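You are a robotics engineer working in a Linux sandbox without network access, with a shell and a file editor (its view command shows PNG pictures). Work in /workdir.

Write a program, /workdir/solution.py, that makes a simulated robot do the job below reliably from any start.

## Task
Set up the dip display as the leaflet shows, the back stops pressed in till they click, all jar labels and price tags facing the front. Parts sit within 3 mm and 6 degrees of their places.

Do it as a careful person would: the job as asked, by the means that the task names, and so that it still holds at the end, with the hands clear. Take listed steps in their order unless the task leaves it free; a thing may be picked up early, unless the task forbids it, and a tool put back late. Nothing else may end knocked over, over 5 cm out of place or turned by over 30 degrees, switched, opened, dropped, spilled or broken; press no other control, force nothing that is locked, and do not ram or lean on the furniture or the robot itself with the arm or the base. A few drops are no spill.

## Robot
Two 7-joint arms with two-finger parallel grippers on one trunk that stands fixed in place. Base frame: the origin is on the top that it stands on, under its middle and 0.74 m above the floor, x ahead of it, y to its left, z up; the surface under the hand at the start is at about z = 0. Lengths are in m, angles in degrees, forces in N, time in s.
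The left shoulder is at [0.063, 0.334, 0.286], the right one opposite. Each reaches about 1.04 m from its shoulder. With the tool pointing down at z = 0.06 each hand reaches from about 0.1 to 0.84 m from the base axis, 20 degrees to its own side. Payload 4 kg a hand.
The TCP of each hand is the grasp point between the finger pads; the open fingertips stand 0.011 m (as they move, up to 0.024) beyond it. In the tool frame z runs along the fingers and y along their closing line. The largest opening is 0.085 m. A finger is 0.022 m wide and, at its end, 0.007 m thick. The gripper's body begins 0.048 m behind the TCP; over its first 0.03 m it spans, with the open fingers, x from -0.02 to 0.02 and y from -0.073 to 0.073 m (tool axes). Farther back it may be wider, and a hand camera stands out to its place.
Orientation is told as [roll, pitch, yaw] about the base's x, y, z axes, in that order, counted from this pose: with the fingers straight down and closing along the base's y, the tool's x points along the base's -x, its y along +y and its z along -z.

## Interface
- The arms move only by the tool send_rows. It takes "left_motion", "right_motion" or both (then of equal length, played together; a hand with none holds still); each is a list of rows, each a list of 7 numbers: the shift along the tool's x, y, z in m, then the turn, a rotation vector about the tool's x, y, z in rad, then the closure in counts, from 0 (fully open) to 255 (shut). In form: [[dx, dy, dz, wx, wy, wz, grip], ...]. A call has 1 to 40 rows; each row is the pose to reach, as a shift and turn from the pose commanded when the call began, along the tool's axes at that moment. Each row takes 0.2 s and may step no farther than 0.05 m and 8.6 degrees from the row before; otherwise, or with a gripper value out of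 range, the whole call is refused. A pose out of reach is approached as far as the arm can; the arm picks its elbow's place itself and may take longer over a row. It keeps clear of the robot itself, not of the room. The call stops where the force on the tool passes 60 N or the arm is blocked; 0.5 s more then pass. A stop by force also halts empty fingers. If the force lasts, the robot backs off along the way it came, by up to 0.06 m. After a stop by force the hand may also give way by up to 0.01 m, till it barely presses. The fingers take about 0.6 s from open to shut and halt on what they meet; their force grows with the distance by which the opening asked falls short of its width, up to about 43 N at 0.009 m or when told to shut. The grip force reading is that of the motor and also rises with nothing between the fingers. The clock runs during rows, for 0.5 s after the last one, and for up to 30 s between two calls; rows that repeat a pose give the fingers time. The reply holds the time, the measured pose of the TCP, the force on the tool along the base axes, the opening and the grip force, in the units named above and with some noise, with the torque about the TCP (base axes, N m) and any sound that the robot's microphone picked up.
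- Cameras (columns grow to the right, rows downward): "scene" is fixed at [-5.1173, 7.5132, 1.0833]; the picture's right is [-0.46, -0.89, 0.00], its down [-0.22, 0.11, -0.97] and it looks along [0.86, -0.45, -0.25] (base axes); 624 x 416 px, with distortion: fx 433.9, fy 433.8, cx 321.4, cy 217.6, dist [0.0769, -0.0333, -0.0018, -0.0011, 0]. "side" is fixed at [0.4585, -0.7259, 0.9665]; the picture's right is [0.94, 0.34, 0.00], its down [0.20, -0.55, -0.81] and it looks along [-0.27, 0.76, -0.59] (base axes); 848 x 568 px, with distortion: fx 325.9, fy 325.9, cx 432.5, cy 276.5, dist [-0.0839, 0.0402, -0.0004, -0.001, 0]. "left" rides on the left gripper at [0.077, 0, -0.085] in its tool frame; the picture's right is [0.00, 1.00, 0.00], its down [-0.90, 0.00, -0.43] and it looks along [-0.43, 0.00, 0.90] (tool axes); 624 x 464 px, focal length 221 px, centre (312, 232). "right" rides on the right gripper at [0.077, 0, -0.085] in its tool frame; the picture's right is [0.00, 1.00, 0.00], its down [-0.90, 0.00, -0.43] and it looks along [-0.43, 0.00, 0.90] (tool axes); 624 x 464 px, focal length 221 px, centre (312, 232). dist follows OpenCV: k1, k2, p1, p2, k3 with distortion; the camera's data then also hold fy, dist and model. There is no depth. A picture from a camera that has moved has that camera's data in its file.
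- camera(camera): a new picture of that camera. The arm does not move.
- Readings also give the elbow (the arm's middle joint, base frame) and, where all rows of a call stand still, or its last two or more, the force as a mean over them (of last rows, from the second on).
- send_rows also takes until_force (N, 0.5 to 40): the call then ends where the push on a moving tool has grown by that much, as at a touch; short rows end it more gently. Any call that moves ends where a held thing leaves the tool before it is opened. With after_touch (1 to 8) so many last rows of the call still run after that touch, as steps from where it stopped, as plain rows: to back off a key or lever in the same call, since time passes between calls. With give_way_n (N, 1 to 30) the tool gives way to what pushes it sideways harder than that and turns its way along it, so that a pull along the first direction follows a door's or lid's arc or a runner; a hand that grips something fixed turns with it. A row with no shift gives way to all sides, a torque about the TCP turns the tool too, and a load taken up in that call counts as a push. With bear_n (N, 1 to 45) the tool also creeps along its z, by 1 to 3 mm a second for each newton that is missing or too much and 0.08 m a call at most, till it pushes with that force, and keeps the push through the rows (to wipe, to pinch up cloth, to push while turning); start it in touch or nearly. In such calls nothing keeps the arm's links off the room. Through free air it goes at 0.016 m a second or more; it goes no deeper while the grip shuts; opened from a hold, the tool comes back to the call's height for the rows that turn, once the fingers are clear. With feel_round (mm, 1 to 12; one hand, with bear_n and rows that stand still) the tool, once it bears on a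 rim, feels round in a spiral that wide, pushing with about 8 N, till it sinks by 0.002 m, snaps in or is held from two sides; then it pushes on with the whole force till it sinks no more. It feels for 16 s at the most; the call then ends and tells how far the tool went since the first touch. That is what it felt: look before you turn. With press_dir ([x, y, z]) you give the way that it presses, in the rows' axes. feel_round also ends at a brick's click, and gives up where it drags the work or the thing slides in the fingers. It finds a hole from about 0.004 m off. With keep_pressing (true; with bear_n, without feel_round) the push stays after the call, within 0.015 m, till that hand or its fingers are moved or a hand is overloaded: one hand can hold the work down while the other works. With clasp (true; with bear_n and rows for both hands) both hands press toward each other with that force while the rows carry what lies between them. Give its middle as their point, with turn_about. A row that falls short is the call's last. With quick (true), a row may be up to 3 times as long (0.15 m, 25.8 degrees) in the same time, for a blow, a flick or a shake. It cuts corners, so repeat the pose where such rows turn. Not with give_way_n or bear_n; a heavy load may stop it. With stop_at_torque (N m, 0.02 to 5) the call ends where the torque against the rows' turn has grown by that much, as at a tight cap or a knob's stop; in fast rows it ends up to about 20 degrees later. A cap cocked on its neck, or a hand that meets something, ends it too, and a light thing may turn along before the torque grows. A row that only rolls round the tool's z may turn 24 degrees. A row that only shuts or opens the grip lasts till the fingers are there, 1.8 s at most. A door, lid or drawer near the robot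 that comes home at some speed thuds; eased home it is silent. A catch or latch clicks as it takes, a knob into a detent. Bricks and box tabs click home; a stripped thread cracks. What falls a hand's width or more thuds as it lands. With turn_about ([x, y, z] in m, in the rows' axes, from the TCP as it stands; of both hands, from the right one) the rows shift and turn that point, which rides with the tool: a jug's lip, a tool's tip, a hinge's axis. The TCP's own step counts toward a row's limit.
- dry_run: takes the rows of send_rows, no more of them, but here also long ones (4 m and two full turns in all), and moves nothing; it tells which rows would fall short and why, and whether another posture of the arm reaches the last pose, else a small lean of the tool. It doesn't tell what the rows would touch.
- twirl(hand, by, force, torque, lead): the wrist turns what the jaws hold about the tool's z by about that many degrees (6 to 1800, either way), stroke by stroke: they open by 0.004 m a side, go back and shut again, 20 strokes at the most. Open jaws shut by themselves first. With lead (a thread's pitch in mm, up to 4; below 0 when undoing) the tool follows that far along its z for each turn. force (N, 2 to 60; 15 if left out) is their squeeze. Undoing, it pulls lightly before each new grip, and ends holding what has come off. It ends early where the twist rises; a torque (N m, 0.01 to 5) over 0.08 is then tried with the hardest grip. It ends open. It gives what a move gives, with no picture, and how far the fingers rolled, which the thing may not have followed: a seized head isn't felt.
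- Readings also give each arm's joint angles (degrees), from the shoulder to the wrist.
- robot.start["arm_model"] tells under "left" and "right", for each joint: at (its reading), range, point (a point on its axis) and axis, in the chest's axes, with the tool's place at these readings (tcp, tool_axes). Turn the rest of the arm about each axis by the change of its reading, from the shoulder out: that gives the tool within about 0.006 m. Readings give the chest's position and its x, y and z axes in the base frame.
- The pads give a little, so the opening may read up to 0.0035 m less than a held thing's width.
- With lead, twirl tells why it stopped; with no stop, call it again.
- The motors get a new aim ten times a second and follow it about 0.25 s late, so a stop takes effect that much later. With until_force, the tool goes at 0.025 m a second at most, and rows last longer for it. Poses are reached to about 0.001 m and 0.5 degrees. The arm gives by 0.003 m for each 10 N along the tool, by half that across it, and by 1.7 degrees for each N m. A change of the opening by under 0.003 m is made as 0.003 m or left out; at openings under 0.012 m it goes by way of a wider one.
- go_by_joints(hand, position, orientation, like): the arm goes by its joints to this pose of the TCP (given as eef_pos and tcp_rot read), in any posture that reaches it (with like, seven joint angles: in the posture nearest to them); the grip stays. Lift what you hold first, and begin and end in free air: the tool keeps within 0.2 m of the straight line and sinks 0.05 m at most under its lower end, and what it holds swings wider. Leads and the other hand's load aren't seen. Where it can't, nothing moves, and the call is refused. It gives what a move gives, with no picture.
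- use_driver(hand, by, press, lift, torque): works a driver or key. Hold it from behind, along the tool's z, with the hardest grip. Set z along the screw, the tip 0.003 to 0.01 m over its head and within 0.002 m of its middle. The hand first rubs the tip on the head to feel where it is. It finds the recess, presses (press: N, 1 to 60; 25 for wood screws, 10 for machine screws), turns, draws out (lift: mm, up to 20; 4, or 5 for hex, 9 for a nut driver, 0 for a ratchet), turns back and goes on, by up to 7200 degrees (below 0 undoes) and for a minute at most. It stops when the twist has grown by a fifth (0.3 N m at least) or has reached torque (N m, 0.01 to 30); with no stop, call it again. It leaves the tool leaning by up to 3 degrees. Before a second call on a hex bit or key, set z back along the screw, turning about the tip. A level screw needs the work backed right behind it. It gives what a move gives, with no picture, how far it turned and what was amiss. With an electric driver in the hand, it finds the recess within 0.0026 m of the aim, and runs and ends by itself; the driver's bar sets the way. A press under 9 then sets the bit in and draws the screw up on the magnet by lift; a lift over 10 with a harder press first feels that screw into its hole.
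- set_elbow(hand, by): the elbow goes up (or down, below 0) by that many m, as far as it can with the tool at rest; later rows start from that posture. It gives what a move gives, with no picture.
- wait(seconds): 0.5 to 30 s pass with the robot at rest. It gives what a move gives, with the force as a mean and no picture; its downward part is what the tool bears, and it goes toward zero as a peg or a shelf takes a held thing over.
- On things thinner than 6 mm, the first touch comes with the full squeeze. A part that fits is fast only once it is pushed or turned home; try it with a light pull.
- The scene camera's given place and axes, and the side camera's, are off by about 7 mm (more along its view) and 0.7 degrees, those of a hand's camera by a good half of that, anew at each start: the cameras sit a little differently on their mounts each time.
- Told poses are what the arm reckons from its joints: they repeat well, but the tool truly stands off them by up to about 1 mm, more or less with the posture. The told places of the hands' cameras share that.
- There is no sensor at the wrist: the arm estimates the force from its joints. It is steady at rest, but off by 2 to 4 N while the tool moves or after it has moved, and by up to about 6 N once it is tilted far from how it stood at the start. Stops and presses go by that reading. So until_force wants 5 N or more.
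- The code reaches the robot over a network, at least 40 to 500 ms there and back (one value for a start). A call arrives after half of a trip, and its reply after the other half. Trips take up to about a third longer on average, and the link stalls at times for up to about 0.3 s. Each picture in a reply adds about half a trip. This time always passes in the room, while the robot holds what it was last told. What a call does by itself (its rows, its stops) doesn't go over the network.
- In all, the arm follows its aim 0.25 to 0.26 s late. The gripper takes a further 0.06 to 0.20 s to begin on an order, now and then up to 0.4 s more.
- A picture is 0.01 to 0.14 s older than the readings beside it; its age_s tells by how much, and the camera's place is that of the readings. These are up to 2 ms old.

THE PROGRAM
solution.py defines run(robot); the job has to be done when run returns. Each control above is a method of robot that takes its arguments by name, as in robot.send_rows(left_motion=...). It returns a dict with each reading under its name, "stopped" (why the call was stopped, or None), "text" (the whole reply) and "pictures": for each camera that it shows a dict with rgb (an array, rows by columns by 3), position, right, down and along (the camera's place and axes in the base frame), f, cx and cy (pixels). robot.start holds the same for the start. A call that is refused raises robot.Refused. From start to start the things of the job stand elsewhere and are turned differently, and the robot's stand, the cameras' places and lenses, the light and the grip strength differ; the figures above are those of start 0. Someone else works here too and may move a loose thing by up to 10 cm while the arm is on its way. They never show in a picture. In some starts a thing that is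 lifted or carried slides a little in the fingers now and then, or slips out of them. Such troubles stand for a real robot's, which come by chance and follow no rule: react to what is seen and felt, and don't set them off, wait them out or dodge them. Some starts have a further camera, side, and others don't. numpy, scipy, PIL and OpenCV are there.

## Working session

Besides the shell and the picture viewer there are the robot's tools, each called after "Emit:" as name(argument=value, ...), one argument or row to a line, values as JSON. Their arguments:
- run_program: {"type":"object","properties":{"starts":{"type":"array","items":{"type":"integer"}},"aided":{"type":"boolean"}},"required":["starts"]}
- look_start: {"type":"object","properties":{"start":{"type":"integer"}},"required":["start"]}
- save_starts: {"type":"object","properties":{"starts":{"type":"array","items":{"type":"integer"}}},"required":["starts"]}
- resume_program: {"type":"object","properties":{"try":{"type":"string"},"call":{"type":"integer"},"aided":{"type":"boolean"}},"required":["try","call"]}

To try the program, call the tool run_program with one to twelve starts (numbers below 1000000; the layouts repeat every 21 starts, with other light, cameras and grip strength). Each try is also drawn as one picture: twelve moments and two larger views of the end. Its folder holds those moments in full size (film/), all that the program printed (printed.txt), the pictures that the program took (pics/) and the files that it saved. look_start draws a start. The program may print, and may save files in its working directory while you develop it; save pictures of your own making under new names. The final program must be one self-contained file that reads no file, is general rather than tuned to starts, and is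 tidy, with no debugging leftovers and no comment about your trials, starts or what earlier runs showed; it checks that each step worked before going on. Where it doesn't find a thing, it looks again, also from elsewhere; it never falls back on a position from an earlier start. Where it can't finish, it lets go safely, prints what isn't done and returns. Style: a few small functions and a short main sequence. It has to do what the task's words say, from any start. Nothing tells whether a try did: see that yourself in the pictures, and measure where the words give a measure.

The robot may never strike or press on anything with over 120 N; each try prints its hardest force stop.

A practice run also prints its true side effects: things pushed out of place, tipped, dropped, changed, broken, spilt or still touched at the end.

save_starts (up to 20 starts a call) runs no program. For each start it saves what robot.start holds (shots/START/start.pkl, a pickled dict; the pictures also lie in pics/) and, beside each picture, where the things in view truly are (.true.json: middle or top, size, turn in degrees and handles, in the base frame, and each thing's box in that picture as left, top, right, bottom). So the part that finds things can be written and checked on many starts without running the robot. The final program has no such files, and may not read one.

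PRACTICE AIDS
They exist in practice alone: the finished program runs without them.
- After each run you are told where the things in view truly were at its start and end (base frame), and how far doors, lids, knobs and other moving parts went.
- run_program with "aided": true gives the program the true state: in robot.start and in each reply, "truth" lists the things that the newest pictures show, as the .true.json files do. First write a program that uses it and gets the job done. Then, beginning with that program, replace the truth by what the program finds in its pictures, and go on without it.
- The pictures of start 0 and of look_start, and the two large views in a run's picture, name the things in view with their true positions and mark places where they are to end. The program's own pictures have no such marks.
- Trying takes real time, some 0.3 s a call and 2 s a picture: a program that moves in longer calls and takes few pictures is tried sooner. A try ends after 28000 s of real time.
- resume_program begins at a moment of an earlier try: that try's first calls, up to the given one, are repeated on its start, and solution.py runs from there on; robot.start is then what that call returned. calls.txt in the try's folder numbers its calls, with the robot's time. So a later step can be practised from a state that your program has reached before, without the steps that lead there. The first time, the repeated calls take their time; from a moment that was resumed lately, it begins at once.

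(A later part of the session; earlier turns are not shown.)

View /workdir/m1.png

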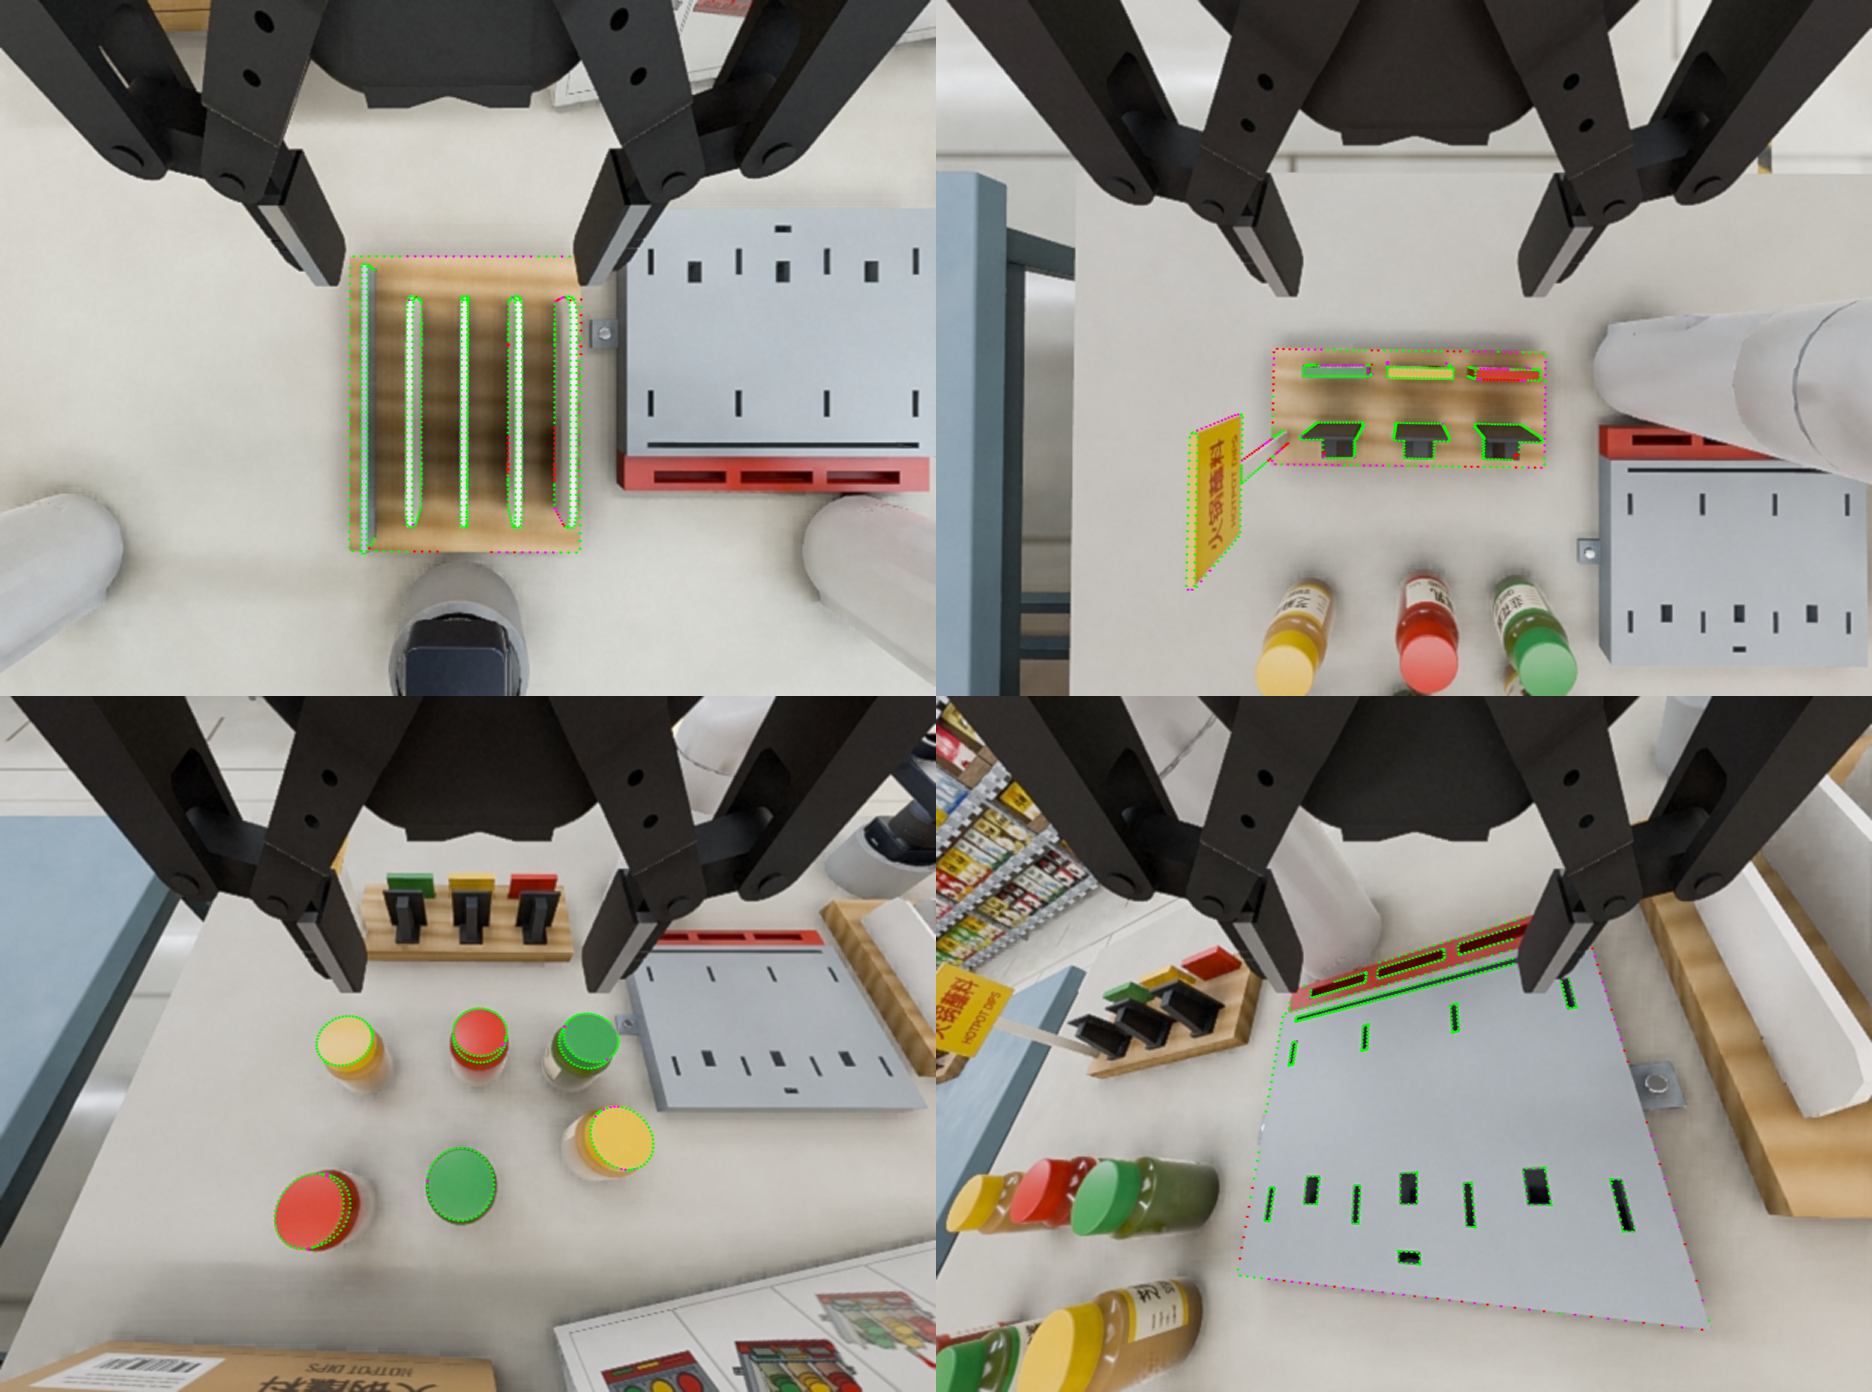

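```bash
cd /workdir && ls && wc -l src/*.py && cat src/a_geom.py
```

```text
__pycache__
built.py
dev.py
edge.py
fitbase.py
kin.py
lib0.py
m1.png
m2.png
meas1.py
meas2.py
mk.py
mount0R.pkl
o1.txt
o2.txt
pics
runs
shots
solution.py
src
start0
t1.py
t2.py
t3.py
t4.py
t5.py
t6.py
t7.py
t8.py
tail_survey.py
tools.py
worlds.pkl
  283 src/a_geom.py
  192 src/b_arm.py
  228 src/c_see.py
  145 src/d_plan.py
  848 total
import functools
import itertools

import cv2
import numpy as np
from scipy.ndimage import maximum_filter
from scipy.optimize import least_squares
from scipy.spatial import ConvexHull
from scipy.spatial.transform import Rotation

MM = 0.001
X, Y, Z = np.eye(3)


class Trouble(Exception):
    """A step did not work."""


# ---------------------------------------------------------------- poses

def pose(place=(0, 0, 0), turn=(0, 0, 0)):
    """4 x 4 pose from a place and a rotation matrix, or a rotation vector in degrees."""
    out = np.eye(4)
    out[:3, :3] = turn if np.ndim(turn) == 2 else cv2.Rodrigues(np.radians(np.array(turn, float)))[0]
    out[:3, 3] = place
    return out


def inv(a):
    return pose(-a[:3, :3].T @ a[:3, 3], a[:3, :3].T)


def apply(a, points):
    return np.asarray(points) @ a[:3, :3].T + a[:3, 3]


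def shifted(a, by):
    return pose(a[:3, 3] + by, a[:3, :3])


def twist(a):
    """Shift and rotation vector (rad) of a pose."""
    return np.r_[a[:3, 3], cv2.Rodrigues(a[:3, :3].copy())[0].ravel()]


def untwist(six):
    return pose(six[:3], np.degrees(six[3:]))


def apart(a, b):
    """Distance and angle (degrees) between two poses."""
    six = twist(inv(a) @ b)
    return np.linalg.norm(six[:3]), np.degrees(np.linalg.norm(six[3:]))


def unit(v):
    return v / np.linalg.norm(v, axis=-1, keepdims=True)


def heading(degrees):
    return np.array([np.cos(np.radians(degrees)), np.sin(np.radians(degrees)), 0])


def angle(a, b):
    return np.degrees(np.arccos(max(-1, min(1, a @ b / np.sqrt((a @ a) * (b @ b))))))


def frame(place, z, y):
    """The pose with this z axis and its y axis as near to `y` as can be."""
    z = unit(z)
    x = unit(np.cross(y, z))
    return pose(place, np.stack([x, np.cross(z, x), z], 1))


def yaw_of(a):
    return np.degrees(np.arctan2(a[1, 0], a[0, 0]))


# ---------------------------------------------------------------- shapes (mm; x to the back, z up)

TINTS = dict(table=(186, 178, 166), grey=(150, 157, 164), hole=(25, 25, 25), wood=(182, 138, 84),
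             white=(222, 218, 212), black=(48, 46, 46), blue=(140, 166, 182), rail=(190, 50, 42), groove=(70, 10, 8),
             red=(205, 58, 48), yellow=(222, 176, 70), green=(72, 150, 84), label=(215, 200, 175))
FILLINGS = dict(red=(110, 30, 22), yellow=(165, 115, 55), green=(60, 72, 28))


class Solid:
    """A convex piece: its planes and points along its edges. One without a tint only blocks the view."""

    def __init__(self, corners, tint=None, spacing=4):
        corners = np.array(corners, float) * MM
        self.crisp = isinstance(tint, str) and tint != 'table'
        hull = ConvexHull(corners)
        _, first, face = np.unique(hull.equations.round(6) + 0.0, axis=0, return_index=True, return_inverse=True)
        self.planes = hull.equations[first]
        self.tint = np.array(TINTS.get(tint, tint) if tint else [np.nan] * 3, float)
        self.corners = corners[hull.vertices]
        points, along, faces = [], [], []
        for i, k in itertools.product(range(len(face)), range(3)):
            if face[i] < face[hull.neighbors[i, k]]:
                a, b = corners[np.delete(hull.simplices[i], k)]
                n = max(2, round(np.linalg.norm(b - a) / MM / spacing))
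                points += [a + (b - a) * (j + 0.5) / n for j in range(n)]
                along += [unit(b - a)] * n
                faces += [(face[i], face[hull.neighbors[i, k]])] * n
        self.points, self.along, self.faces = np.array(points), np.array(along), np.array(faces)


def span(size):
    return (-size, size) if np.isscalar(size) else size


def box(x, y, z, tint=None, spacing=4):
    """A box over three ranges; a single number stands for plus and minus that."""
    return Solid(list(itertools.product(span(x), span(y), span(z))), tint, spacing)


def slab(outline, half, tint):
    """An outline in x and z, as thick as 2 * half along y."""
    return Solid([(x, y, z) for x, z in outline for y in (-half, half)], tint)


def turned(profile, tint=None, sides=24, spacing=4):
    """A round solid from (radius, z) pairs."""
    return Solid([heading(360 * k / sides) * r + Z * z for r, z in profile for k in range(sides)], tint, spacing)


def slot(x, y, top, dx, dy, tint='hole'):
    return box((x - dx, x + dx), (y - dy, y + dy), (top - 0.5, top + 0.02), tint, 3)


@functools.cache
def shape(kind, colour=None):
    if kind == 'divider':
        outline = [(s * x, z) for s in (-1, 1) for x, z in ((80, 12), (80, 38), (76, 48), (66, 52))]
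        return [slab(outline, 2, 'white')] + [box((x - 10, x + 10), 2, (0, 12), 'white') for x in (-55, 55)]
    if kind == 'stop':
        return [box((-16, -13), 22, (10, 62), 'black', 3), box((-13, 16), 14, (10, 15), 'black', 3),
                slab([(-13, 15), (14, 15), (-1, 55), (-13, 55)], 6, 'black'), box(8, 5, (0, 10), 'black', 3)]
    if kind == 'fence':
        return [box(2, 104, (0, 34), 'blue')]
    if kind == 'tag':
        return [box(4.5, 28, (0, 42), colour, 3)]
    if kind == 'flag':
        return [box(2, 40, (105, 155), 'yellow'), box(2.3, 6, (0, 105), 'white')]
    if kind == 'jar':
        return [turned([(23, 60), (23, 74)], colour),
                turned([(25, 0), (27, 3), (27, 50), (21, 60)], FILLINGS[colour])]
    if kind == 'base':
        return ([box(96, 120, (0, 20), 'grey', 6), box((-125, -96), 120, (0, 15), 'rail', 6),
                 slot(-87, 0, 20, 2.2, 104.2), slot(80, 0, 20, 2.6, 6.1)]
                + [slot(x, y, 20, 10.2, 2.2) for x in (-55, 55) for y in (-102, -34, 34, 102)]
                + [slot(47, y, 20, 8.2, 5.2) for y in (-68, 0, 68)]
                + [slot(-114, y, 15, 4.9, 28.4, 'groove') for y in (-68, 0, 68)]
                + [box(12, y, (0, 5)) for y in ((120, 142), (-142, -120))])
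    if kind == 'rack':
        return [box(115, 90, (0, 20), 'wood', 6)]
    if kind == 'board':
        return [box(55, 130, (0, 16), 'wood', 6)]
    if kind == 'table':
        return [box((-150, 700), 1200, (-30, 0), 'table', 500)]
    if kind == 'backdrop':
        leaflet = [(200, 0), (460, 0), (460, 290), (335, 290)]
        return [box((245, 460), 900, (0, 135), None, 500), box((450, 500), 900, (0, 900), None, 500),
                Solid([(x, y, z) for x, z in leaflet for y in (-260, 260)], None, 500)]
    if kind == 'trunk':
        mast = [(x + a, b, z) for x, z in ((0, 0), (-170, 800)) for a in (-40, 30) for b in (-25, 25)]
        return [turned([(58, 0), (58, 50)], None, 12, 20), Solid(mast, None, 20)]
    if kind == 'column':
        return [turned([(52, -286), (52, 55)], None, 24, 40)]
    if kind == 'link':
        return [turned([(50, -40), (50, 420)], None, 8, 30)]
    raise KeyError(kind)


def knuckle(gap):
    """Place (y, z in mm) of the joint behind a finger pad at this opening."""
    y = gap / MM / 2 + 7.5
    return y, np.sqrt(57.5 ** 2 - (y - 13.2) ** 2) - 77.3


def tip(gap):
    """How far the fingertips stand beyond the TCP."""
    return (knuckle(gap)[1] + 44.5) * MM


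@functools.cache
def gripper(gap_mm):
    """The gripper's solids in the tool frame, the two pads first."""
    y, z = knuckle(gap_mm * MM)
    swing = np.arctan2(37, 44) - np.arctan2(y - 13.2, z + 77.3) - np.arctan2(6.1, 31.5)
    crank = 30.6 + 32.1 * np.cos(swing), 32.1 * np.sin(swing) - 83.3

    def link(side, *joints):
        return Solid([(s * half, side * (a + r * np.cos(t)), b + r * np.sin(t)) for (a, b), r, half in joints
                      for s in (-1, 1) for t in np.arange(8) * np.pi / 4])

    def block(side, half, ys, zs):
        return box(half, sorted(side * (y + v) for v in ys), [z + v for v in zs])

    solids = [block(s, 11, (-7.5, -1), (7, 44.5)) for s in (-1, 1)]
    for s in (-1, 1):
        solids += [block(s, 7.5, (-1, 5.5), (0, 38.5)),
                   link(s, ((y, z), 6, 13.5), ((y + 18, z - 6.5), 6, 13.5)),
                   link(s, ((y + 18, z - 6.5), 6, 13.5), (crank, 7, 13.5)),
                   link(s, ((y, z), 6, 14.5), ((13.2, -77.3), 7, 19.5)),
                   link(s, (crank, 7, 13.5), ((30.6, -83.3), 9, 13.5))]
    palm = [(a * x, b * v, w) for x, v, w in ((12, 20, -48), (30, 42, -80), (38, 42, -105), (38, 42, -142))
            for a in (-1, 1) for b in (-1, 1)]
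    return solids + [Solid(palm, spacing=8), box((-56, -30), 20, (-128, -80), spacing=8),
                     box((30, 80), 42, (-185, -135), spacing=10), turned([(46, -310), (42, -142)], None, 8, 15),
                     Solid([(x, v, w) for x, w in ((40, -130), (40, -110), (62, -90), (88, -79), (99, -102), (80, -122))
                            for v in (-22, 22)], spacing=8)]


class Body:
    """A thing in the room: its solids and where it is believed to be."""

    def __init__(self, kind, where, colour=None, solids=None):
        self.kind, self.pose, self.colour = kind, where, colour
        self.solids = solids or shape(kind, colour)
        self.seated = False

    def __str__(self):
        return f'{self.colour} {self.kind}' if self.colour else self.kind

    def at(self, where):
        return Body(self.kind, where, self.colour, self.solids)


class Scene:
    """The solids of some bodies in the base frame, for clearances and lines of sight."""

    def __init__(self, bodies):
        self.solids = [s for b in bodies for s in b.solids]
        poses = [b.pose for b in bodies for _ in b.solids]
        self.planes = [s.planes @ inv(p) for s, p in zip(self.solids, poses)]
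        corners = [apply(p, s.corners) for s, p in zip(self.solids, poses)]
        self.low, self.high = np.array([c.min(0) for c in corners]), np.array([c.max(0) for c in corners])
        self.owners = [b for b in bodies for _ in b.solids]
        self.skin = np.vstack(corners + [apply(p, s.points) for s, p in zip(self.solids, poses)])

    def distance(self, points, most):
        """The least distance of the points from any solid, capped at `most`."""
        near = ((self.low < points.max(0) + most) & (self.high > points.min(0) - most)).all(1)
        for i in np.flatnonzero(near):
            close = points[((points > self.low[i] - most) & (points < self.high[i] + most)).all(1)]
            if len(close):
                most = min(most, (close @ self.planes[i][:, :3].T + self.planes[i][:, 3]).max(1).min())
            if most < 0:
                break
        return most

    def clearance(self, moving, where, most=0.02):
        """The gap between these solids and those of another scene at a pose, capped at `most`."""
        skin = apply(where, moving.skin)
        most = self.distance(skin, most)
        near = self.skin[((self.skin > skin.min(0) - most) & (self.skin < skin.max(0) + most)).all(1)]
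        return moving.distance(apply(inv(where), near), most) if len(near) and most > 0 else most

    def cast(self, eye, rays, skip=None):
        """For unit rays: distance to the first solid met, its index and its shaded tint."""
        depth, hit, tints = np.full(len(rays), np.inf), np.full(len(rays), -1), np.full((len(rays), 3), np.nan)
        middle, radius = (self.low + self.high) / 2 - eye, np.linalg.norm(self.high - self.low, axis=1) / 2
        within = (rays @ middle.T) ** 2 >= (middle ** 2).sum(1) - radius ** 2
        if skip is not None:
            within[np.arange(len(rays)), skip] = False
        for i in np.flatnonzero(within.any(0)):
            rows, planes = np.flatnonzero(within[:, i]), self.planes[i]
            slope = rays[rows] @ planes[:, :3].T + 1e-12
            t = -(planes[:, :3] @ eye + planes[:, 3]) / slope
            entry = np.where(slope < 0, t, -np.inf)
            first = entry.max(1)
            met = (first < np.where(slope > 0, t, np.inf).min(1)) & (first > 0.01) & (first < depth[rows])
            rows = rows[met]
            depth[rows], hit[rows] = first[met], i
            tints[rows] = shaded(self.solids[i].tint, planes[entry.argmax(1)[met], :3])
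        return depth, hit, tints


def shaded(tint, normals):
    """The light comes from above: faces that look up are the brightest."""
    return tint * (0.72 + 0.28 * normals[..., 2:3])
```

```bash
cd /workdir && cat src/b_arm.py
```

```text
# ---------------------------------------------------------------- arms

DOWN = np.diag([1., -1, -1])
LENS = frame([0.077, 0, -0.085], np.array([-0.4307, 0, 0.9025]), np.array([-0.9025, 0, -0.4307]))
WIDEST = 0.085


@functools.cache
def bare_hand(gap_mm):
    return Scene([Body('hand', pose(), solids=gripper(gap_mm))])


def line(start, goal, step=0.04):
    """Poses along the straight way to a goal, as far apart as rows may be."""
    far, turn = apart(start, goal)
    n = int(np.ceil(max(far / step, turn / 8) - 1e-6))
    return [start @ untwist(twist(inv(start) @ goal) * k / n) for k in range(1, n + 1)]


class Arm:
    """One arm: its readings, what it can reach, and its moves."""

    def __init__(self, robot, name):
        model = robot.start['arm_model'][name]
        points = np.vstack([model['point'], model['tcp']]) + robot.start['chest position']
        self.robot, self.name, self.sense = robot, name, np.sign(model['axis'][0][2])
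        self.shoulder = np.r_[points[0, :2], points[1, 2]]
        self.upper, self.fore, self.length = (np.linalg.norm(points[i] - points[i + 2]) for i in (1, 3, 5))
        self.rest = self.unchart([70 * np.sign(self.shoulder[1]), 0.36, 0.34, 0, 0, 0])
        self.mount, self.gain = np.eye(4), np.ones(3, np.float32)
        self.closure, self.held, self.grasp = 0, None, None
        self.read(robot.start)

    def read(self, reply):
        turn = Rotation.from_euler('xyz', reply[f'{self.name}_tcp_rot'], degrees=True).as_matrix()
        self.pose = pose(reply[f'{self.name}_eef_pos'], turn @ np.diag([-1., 1, -1]))
        self.gap, self.joints = reply[f'{self.name}_finger_gap'], reply[f'{self.name}_joint angles']
        self.force, self.elbow = np.array(reply[f'{self.name}_ft_force']), np.array(reply[f'{self.name}_elbow'])
        if self.held:
            self.held.pose = self.pose @ inv(self.grasp)
        return reply

    def wrist(self, tool):
        return tool[:3, 3] - self.length * tool[:3, 2]

    def bodies(self):
        """The hand and the two long links, as they stand now."""
        links = [Body('link', frame(a, b - a, np.cross(b - a, [0.1, 0.2, 1])))
                 for a, b in ((self.shoulder, self.elbow), (self.elbow, self.wrist(self.pose)))]
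        return [Body('hand', self.pose, solids=gripper(round(self.gap / MM)))] + links

    def load(self):
        """The hand with what it holds, in the tool frame."""
        hand = Body('hand', pose(), solids=gripper(round(self.gap / MM)))
        return Scene([hand] + ([self.held.at(inv(self.grasp))] if self.held else []))

    def chart(self, tool):
        """A tool pose as the wrist's bearing and distance, the TCP's height, and the tool's lean and spin."""
        out = self.wrist(tool) - self.shoulder
        bearing = np.degrees(np.arctan2(out[1], out[0]))
        local = pose(turn=-Z * bearing) @ tool
        lean = np.cross(-Z, local[:3, 2])
        lean *= angle(-Z, local[:3, 2]) / max(np.linalg.norm(lean), 1e-9)
        return np.array([bearing, np.hypot(*out[:2]), tool[2, 3], *lean[:2], yaw_of(pose(turn=-lean) @ local)])

    def unchart(self, chart):
        bearing, radius, height, lean_x, lean_y, spin = chart
        tool = pose(turn=Z * bearing) @ pose(turn=[lean_x, lean_y, 0]) @ pose(turn=Z * spin) @ pose(turn=DOWN)
        tool[:3, 3] = self.shoulder + heading(bearing) * radius + self.length * tool[:3, 2]
        tool[2, 3] = height
        return tool

    def posture(self, tool):
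        """Joint angles and elbow place for a tool pose with the elbow up; None if it is out of reach."""
        out = self.wrist(tool) - self.shoulder
        far = np.linalg.norm(out)
        if not 0.25 < far < 0.72:
            return None
        bend = np.degrees(np.arccos((far ** 2 - self.upper ** 2 - self.fore ** 2) / (2 * self.upper * self.fore)))
        lift = np.degrees(np.arccos((far ** 2 + self.upper ** 2 - self.fore ** 2) / (2 * self.upper * far)))
        bearing, tilt = np.degrees(np.arctan2(out[1], out[0])), angle(out, Z) - lift
        hand = (pose(turn=-Y * (tilt + bend)) @ pose(turn=-Z * bearing) @ tool)[:3, :3]
        roll, flex, spin = np.degrees(np.arctan2(hand[1, 2], hand[0, 2])), angle(hand[:, 2], Z), \
            np.degrees(np.arctan2(-hand[2, 1], hand[2, 0]))
        elbow = self.shoulder + self.upper * (np.sin(np.radians(tilt)) * heading(bearing) + np.cos(np.radians(tilt)) * Z)
        return [self.sense * bearing, tilt, 0, bend, -self.sense * roll, flex, -self.sense * spin], elbow

    def strain(self, tool):
        """How awkward a tool pose is: about 0 if easy, inf if out of reach."""
        posture = self.posture(tool)
        if posture is None:
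            return np.inf
        _, _, _, bend, roll, flex, spin = np.abs(posture[0])
        over = np.array([(bend - 125) / 18.7, (42 - bend) / 20, (flex - 95) / 17, (30 - flex) / 30, (roll - 60) / 60,
                         (spin - 125) / 42, (abs(self.chart(tool)[5]) - 125) / 42]).clip(0)
        return np.inf if over.max() > 1 else (over ** 2).sum()

    def links_clear(self, tool, scene):
        """Whether the elbow and the forearm keep off the scene."""
        posture = self.posture(tool)
        return posture is None or scene.distance(np.linspace(posture[1], self.wrist(tool), 8), 0.07) > 0.06

    def rows(self, path):
        return [[*twist(inv(self.pose) @ p).tolist(), self.closure] for p in path]

    def can_follow(self, path):
        reply = self.robot.dry_run(**{f'{self.name}_motion': self.rows(path)})
        return 'fall short' not in reply['text']

    def can_reach(self, tool):
        reply = self.robot.dry_run(**{f'{self.name}_motion': self.rows([tool])})
        return 'no clear posture' not in reply['text']

    def send(self, path, **options):
        return self.read(self.robot.send_rows(**{f'{self.name}_motion': self.rows(path)}, **options))

    def move(self, goal, step=0.04):
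        self.follow(line(self.pose, goal, step))

    def follow(self, path):
        for first in range(0, len(path), 20):
            piece = path[first:first + 20]
            reply = self.send(piece)
            far, turn = apart(self.pose, piece[-1])
            if reply['stopped'] or far > 0.008 or turn > 3:
                raise Trouble(f'the {self.name} hand did not get through: {reply["stopped"] or "out of reach"}')

    def settle(self, goal):
        """Move to a goal and take out what the arm falls short."""
        for _ in range(3):
            self.move(goal)
            far, turn = apart(self.pose, goal)
            if far < 0.00025 and turn < 0.2:
                break

    def probe(self, goal, force):
        """Go slowly toward a goal till the tool meets this force; True if it did."""
        return bool(self.send(line(self.pose, goal, 0.005), until_force=force)['stopped'])

    def fingers(self, gap):
        self.closure = int(np.clip(round(255 * (1 - gap / WIDEST)), 0, 255))
        self.send([self.pose] * 2)

    def arc(self, start, goal, bulge):
        """Poses from start to goal round the shoulder, turning the way that the last joint allows."""
        a, b = self.chart(start), self.chart(goal)
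        wound = self.sense * (self.joints[6] + self.joints[4] * np.cos(np.radians(self.joints[5])))
        a[5] += 360 * round((wound - a[5]) / 360)

        def poses(n):
            return [self.unchart(a + (b - a) * t + np.eye(6)[1] * bulge * 4 * t * (1 - t))
                    for t in np.linspace(0, 1, n + 1)]

        longest = max(max(apart(p, q) / np.array([0.035, 7])) for p, q in itertools.pairwise(poses(8)))
        return poses(int(8 * longest) + 1)

    def travel(self, goal, things, robot):
        """Rise, cross over at the least height that clears the things and the robot, and come down to the goal."""
        load = self.load()
        near = min(robot.clearance(load, p, 0.01) for p in (self.pose, goal)) - 0.004
        if apart(self.pose, goal)[0] < 0.012 and apart(self.pose, goal)[1] < 5:
            return self.move(goal)
        for bulge in (0, -0.07, 0.07):
            for height in min(self.pose[2, 3], goal[2, 3]) + np.r_[0:0.2:0.02, 0.2:0.31:0.05]:
                start, end = (shifted(p, Z * max(0, height - p[2, 3])) for p in (self.pose, goal))
                path = self.arc(start, end, bulge)
                if all(things.clearance(load, p) > 0.015 and robot.clearance(load, p, 0.01) > near
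                       and self.links_clear(p, things) for p in path):
                    if self.can_follow(path[::len(path) // 30 + 1] + [end, goal]):
                        for leg in (line(self.pose, start), path[1:], line(end, goal)):
                            self.follow(leg)
                        return None
                    break
        return self.swing(goal)

    def swing(self, goal):
        """Change the arm's posture high above the table, then come down to the goal."""
        high = 0.36 if self.held else 0.3
        self.move(shifted(self.pose, Z * max(0, high - 0.06 - self.pose[2, 3])))
        above = next((p for p in (shifted(goal, Z * max(0, h - goal[2, 3])) for h in (high, 0.25, 0.2))
                      if self.posture(p)), None)
        if above is None:
            raise Trouble(f'the {self.name} hand finds no way')
        turn = Rotation.from_matrix(above[:3, :3] @ np.diag([-1., 1, -1])).as_euler('xyz', degrees=True)
        try:
            self.read(self.robot.go_by_joints(hand=self.name, position=above[:3, 3].tolist(), orientation=turn.tolist(),
                                              like=[float(q) for q in self.posture(above)[0]]))
        except self.robot.Refused as why:
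            raise Trouble(f'the {self.name} hand finds no way: {why}')
        self.move(goal)
```

```bash
cd /workdir && cat src/c_see.py
```

```text
# ---------------------------------------------------------------- pictures

CELL = 0.004
TABLE = Body('table', pose())


def features(rgb):
    """Log colours in which hue counts for more than brightness."""
    logs = np.log(np.maximum(rgb, 0) + 20)
    return logs - 0.55 * logs.mean(-1, keepdims=True)


class View:
    """One picture of a hand's camera. `blockers` are the robot's parts as they stood then."""

    def __init__(self, picture, arm, blockers):
        axes = np.stack([picture['right'], picture['down'], picture['along']], 1)
        self.told = pose(picture['position'], Rotation.from_matrix(axes).as_matrix())
        self.arm, self.blockers, self.nudge = arm, blockers, np.eye(4)
        self.f, self.centre = picture['f'], np.array([picture['cx'], picture['cy']]) - 0.5
        self.rgb = cv2.GaussianBlur(picture['rgb'].astype(np.float32), (0, 0), 0.6)
        self.size = np.array(self.rgb.shape[1::-1])

    @property
    def pose(self):
        return self.told @ self.arm.mount @ self.nudge

    def pixels(self, points):
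        local = apply(inv(self.pose), points)
        return local[..., :2] / np.maximum(local[..., 2:], 1e-4) * self.f + self.centre

    def rays(self, pixels):
        flat = (pixels - self.centre) / self.f
        return unit(np.c_[flat, np.ones(len(flat))] @ self.pose[:3, :3].T)

    def inside(self, pixels, rim=3):
        return ((pixels > rim) & (pixels < self.size - 1 - rim)).all(-1)

    def colours(self, pixels):
        """The white-balanced colours at a grid of pixels."""
        grid = pixels.astype(np.float32)
        return self.arm.gain * cv2.remap(self.rgb, grid[..., 0], grid[..., 1], cv2.INTER_CUBIC,
                                         borderMode=cv2.BORDER_REPLICATE)

    def unblocked(self):
        grid = np.stack(np.meshgrid(*(np.arange(n // 8) * 8 + 3.5 for n in self.size)), -1)
        free = Scene(self.blockers).cast(self.pose[:3, 3], self.rays(grid.reshape(-1, 2)))[1] < 0
        return cv2.erode(free.reshape(grid.shape[:2]).astype(np.uint8), np.ones((2, 2))) > 0

    def shows(self, pixels):
        """Which pixels lie in the picture and are not hidden by the robot."""
        cells = np.clip(pixels, 0, self.size - 1).astype(int) // 8
        return self.inside(pixels) & self.unblocked[cells[..., 1], cells[..., 0]]


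def grid_over(low, high, step):
    xs, ys = (np.arange(a, b + step / 2, step) for a, b in zip(low, high))
    return np.stack(np.meshgrid(xs, ys, [0.], indexing='ij'), -1)[:, :, 0]


def white_balance(arm, views):
    """Scale the camera's colours so that the bare table between the arms has its known tint."""
    pixels = [v.pixels(grid_over((0.1, -0.3), (0.4, 0.3), 0.01)) for v in views]
    seen = np.vstack([v.colours(p)[v.shows(p)] for v, p in zip(views, pixels)])
    logs = features(seen)
    crowd = (np.linalg.norm(logs[:, None] - logs[::10], axis=2) < 0.04).sum(1)
    arm.gain = arm.gain * TINTS['table'] / np.median(seen[np.linalg.norm(logs - logs[crowd.argmax()], axis=1) < 0.08], 0)


def layers(bodies, ground):
    """Bodies seen from straight above: the height, colour features and places of each patch of one colour."""
    scene = Scene(bodies)
    places = grid_over(scene.low.min(0)[:2] - 0.01, scene.high.max(0)[:2] + 0.01, 0.001).reshape(-1, 3)
    rays = unit(places - Z * 100)
    depth, _, tints = Scene(bodies + [ground]).cast(Z * 100, rays)
    keys = np.c_[((100 + depth * rays[:, 2]) / 0.005).round(), (tints / 25).round()]
    out = []
    for key in np.unique(keys[np.isfinite(keys).all(1)], axis=0):
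        own = (keys == key).all(1)
        if own.sum() > 80:
            out.append((key[0] * 0.005, features(tints[own].mean(0)), places[own]))
    return out


def search(views, bodies, low, high, yaws, ground=TABLE):
    """Slide and turn bodies over a region; the (match, pose) of the best places, the best first."""
    grid, patches, maps = grid_over(low, high, CELL), layers(bodies, ground), {}
    for height in {p[0] for p in patches}:
        maps[height] = np.zeros((*grid.shape[:2], 5), np.float32)
        for view in views:
            pixels, sight = view.pixels(grid + Z * height), view.pose[:3, 3] - grid
            logs, weight = features(view.colours(pixels)), view.shows(pixels) * unit(sight)[..., 2] ** 4
            maps[height] += weight[..., None] * np.dstack([logs, (logs ** 2).sum(-1), np.ones(grid.shape[:2])])
    reach = int(max(np.linalg.norm(p[2], axis=1).max() for p in patches) / CELL) + 1
    bins = (np.arange(-reach, reach + 2) - 0.5) * CELL
    shares = np.array([len(p[2]) ** 0.5 for p in patches])
    tints, matches = np.array([p[1] for p in patches]), []
    for yaw in yaws:
        kernels = [np.histogram2d(*apply(pose(turn=Z * yaw), p[2])[:, :2].T, (bins, bins))[0] / len(p[2]) for p in patches]
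        sums = np.array([share / shares.sum() * cv2.filter2D(maps[p[0]], -1, k, borderType=cv2.BORDER_CONSTANT)
                         for p, k, share in zip(patches, kernels, shares)])
        count = sums[..., 4].sum(0) + 1e-4
        sums /= count[..., None]
        seen, wanted = sums[..., :3].sum(0), np.tensordot(sums[..., 4], tints, (0, 0))
        together = np.einsum('lxyc,lc->xy', sums[..., :3], tints) - (seen * wanted).sum(-1)
        spread = (sums[..., 3].sum(0) + np.tensordot(sums[..., 4], (tints ** 2).sum(1), (0, 0))
                  - (seen ** 2).sum(-1) - (wanted ** 2).sum(-1))
        matches.append(2 * together / (spread + 1e-3 + ((seen - wanted) ** 2).sum(-1)) * count / (count + 0.05))
    best, turn = np.max(matches, 0), np.argmax(matches, 0)
    peaks = np.argwhere((best == maximum_filter(best, 11)) & (best > 0.1))
    return sorted(((best[i, j], pose(grid[i, j], Z * yaws[turn[i, j]])) for i, j in peaks), key=lambda p: -p[0])[:6]


class Edges:
    """The edges that some bodies should show in a view, and where the picture has them."""

    def __init__(self, view, bodies, others, reach):
        scene, eye = Scene(bodies + others + view.blockers), view.pose[:3, 3]
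        rows = []
        for i, (solid, body) in enumerate(zip(scene.solids, scene.owners)):
            if solid.crisp and body in bodies:
                planes = scene.planes[i][solid.faces]
                front = planes[..., :3] @ eye + planes[..., 3] > 0
                sharp = (planes[:, 0, :3] * planes[:, 1, :3]).sum(1) < 0.8
                keep = front.any(1) & (sharp | ~front.all(1))
                rows.append(np.c_[apply(body.pose, solid.points), solid.along @ body.pose[:3, :3].T,
                                  np.full(len(keep), i)][keep])
        rows = np.vstack(rows)
        rows = rows[view.inside(view.pixels(rows[:, :3]), 5)]
        sight = rows[:, :3] - eye
        rows = rows[scene.cast(eye, unit(sight), rows[:, 6].astype(int))[0] > np.linalg.norm(sight, axis=1) - MM]
        pixels = view.pixels(rows[:, :3])
        across = unit((view.pixels(rows[:, :3] + rows[:, 3:6] * 1e-4) - pixels) @ [[0, 1], [-1, 0]] + 1e-12)
        sides = [scene.cast(eye, view.rays(pixels + s * across))[2] for s in (-1, 1, -3.5, 3.5)]
        step = sides[1] - sides[0]
        keep = (np.linalg.norm(step, axis=1) > 35) & np.isfinite(sides[2] + sides[3]).all(1)
        self.view, self.points, self.across, self.expected = view, rows[keep, :3], across[keep], keep.sum()
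        self.found, self.strong = pixels[keep], np.zeros(self.expected, bool)
        if self.expected:
            self.trace(step[keep], reach)

    def trace(self, step, reach):
        """Look across each edge for the expected step in colour, the nearer the better."""
        offsets = np.arange(-reach - 1, reach + 1.01, 0.5)
        colours = self.view.colours(self.found[:, None] + offsets[:, None] * self.across[:, None])
        slope = colours[:, 2:] - colours[:, :-2]
        rise = (slope * unit(step)[:, None]).sum(-1)
        rise -= 0.5 * np.linalg.norm(slope - rise[..., None] * unit(step)[:, None], axis=-1)
        peaked = (rise[:, 1:-1] >= rise[:, :-2]) & (rise[:, 1:-1] >= rise[:, 2:])
        size = np.linalg.norm(step, axis=1)
        worth = peaked * np.minimum(rise[:, 1:-1], 0.4 * size[:, None]) * (1 - 0.5 * (offsets[2:-2] / reach) ** 2)
        k, i = worth.argmax(1) + 1, np.arange(len(step))
        before, top, after = rise[i, k - 1], rise[i, k], rise[i, k + 1]
        offset = offsets[k + 1] + 0.25 * (before - after) / np.minimum(before - 2 * top + after, -1e-6)
        self.strong = worth.max(1) > np.maximum(0.06 * size, 3)
        self.found = self.found + (self.strong * offset)[:, None] * self.across

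    def misses(self, change=np.eye(4)):
        return ((self.view.pixels(apply(change, self.points)) - self.found) * self.across).sum(1)[self.strong]


def match(views, bodies, others):
    """The share of the bodies' edges that the views show in their places, and how many there should be."""
    edges = [Edges(v, bodies, others, 2) for v in views]
    expected = sum(e.expected for e in edges)
    return sum((np.abs(e.misses()) < 1).sum() for e in edges) / max(expected, 1), expected


def solve(residuals, spread):
    """The robust least-squares change, each part of it held back by its prior spread."""
    return spread * least_squares(lambda x: residuals(x * spread), np.zeros(len(spread)), loss='cauchy', max_nfev=12,
                                  xtol=1e-3, ftol=1e-3).x


def spreads(shift, turn):
    """Six prior spreads from mm and degrees, each one number or three."""
    return np.r_[np.ones(3) * shift * MM, np.radians(np.ones(3) * turn)] + 1e-7


def fit(views, bodies, others, spread, reaches=(5, 3, 2), axes=None):
    """Move bodies as one till their edges lie on those of the views. `spread` counts along `axes`."""
    axes = pose(bodies[0].pose[:3, 3]) if axes is None else axes
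    total = np.zeros(6)
    for reach in reaches:
        edges = [Edges(v, bodies, others, reach) for v in views]

        def change(six):
            return axes @ untwist(total + six) @ inv(untwist(total)) @ inv(axes)

        six = solve(lambda x: np.concatenate([e.misses(change(x)) / (0.25 * reach) for e in edges]
                                             + [0.6 * (total + x) / spread]), spread)
        for body in bodies:
            body.pose = change(six) @ body.pose
        total += six
    return match(views, bodies, others)


def register(view, bodies, others, reaches=(4, 2)):
    """Nudge a view's camera till the edges of fixed bodies lie on those of its picture."""
    spread = spreads(1, 0.25)
    for reach in reaches:
        edges, before = Edges(view, bodies, others, reach), twist(view.nudge)

        def residuals(six):
            view.nudge = untwist(before + six)
            return np.r_[edges.misses() / (0.25 * reach), (before + six) / spread]

        residuals(solve(residuals, spread))
    return match([view], bodies, others)


def calibrate(arm, views, base, others):
    """Find how the camera sits on the hand, and the base's place with it, from views of the base."""
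    spread = np.r_[spreads(4, 0.5), spreads((5, 5, 0), (0, 0, 2))]
    for reach in (9, 6, 4, 3, 2, 2):
        edges = [Edges(v, [base], others, reach) for v in views]
        mount, place = twist(arm.mount), base.pose

        def residuals(x):
            arm.mount, base.pose = untwist(mount + x[:6]), place @ untwist(x[6:])
            return np.concatenate([e.misses(base.pose @ inv(place)) / (0.25 * reach) for e in edges]
                                  + [np.r_[mount + x[:6], x[6:]] / spread])

        residuals(solve(residuals, spread))
    return match(views, [base], others)
```

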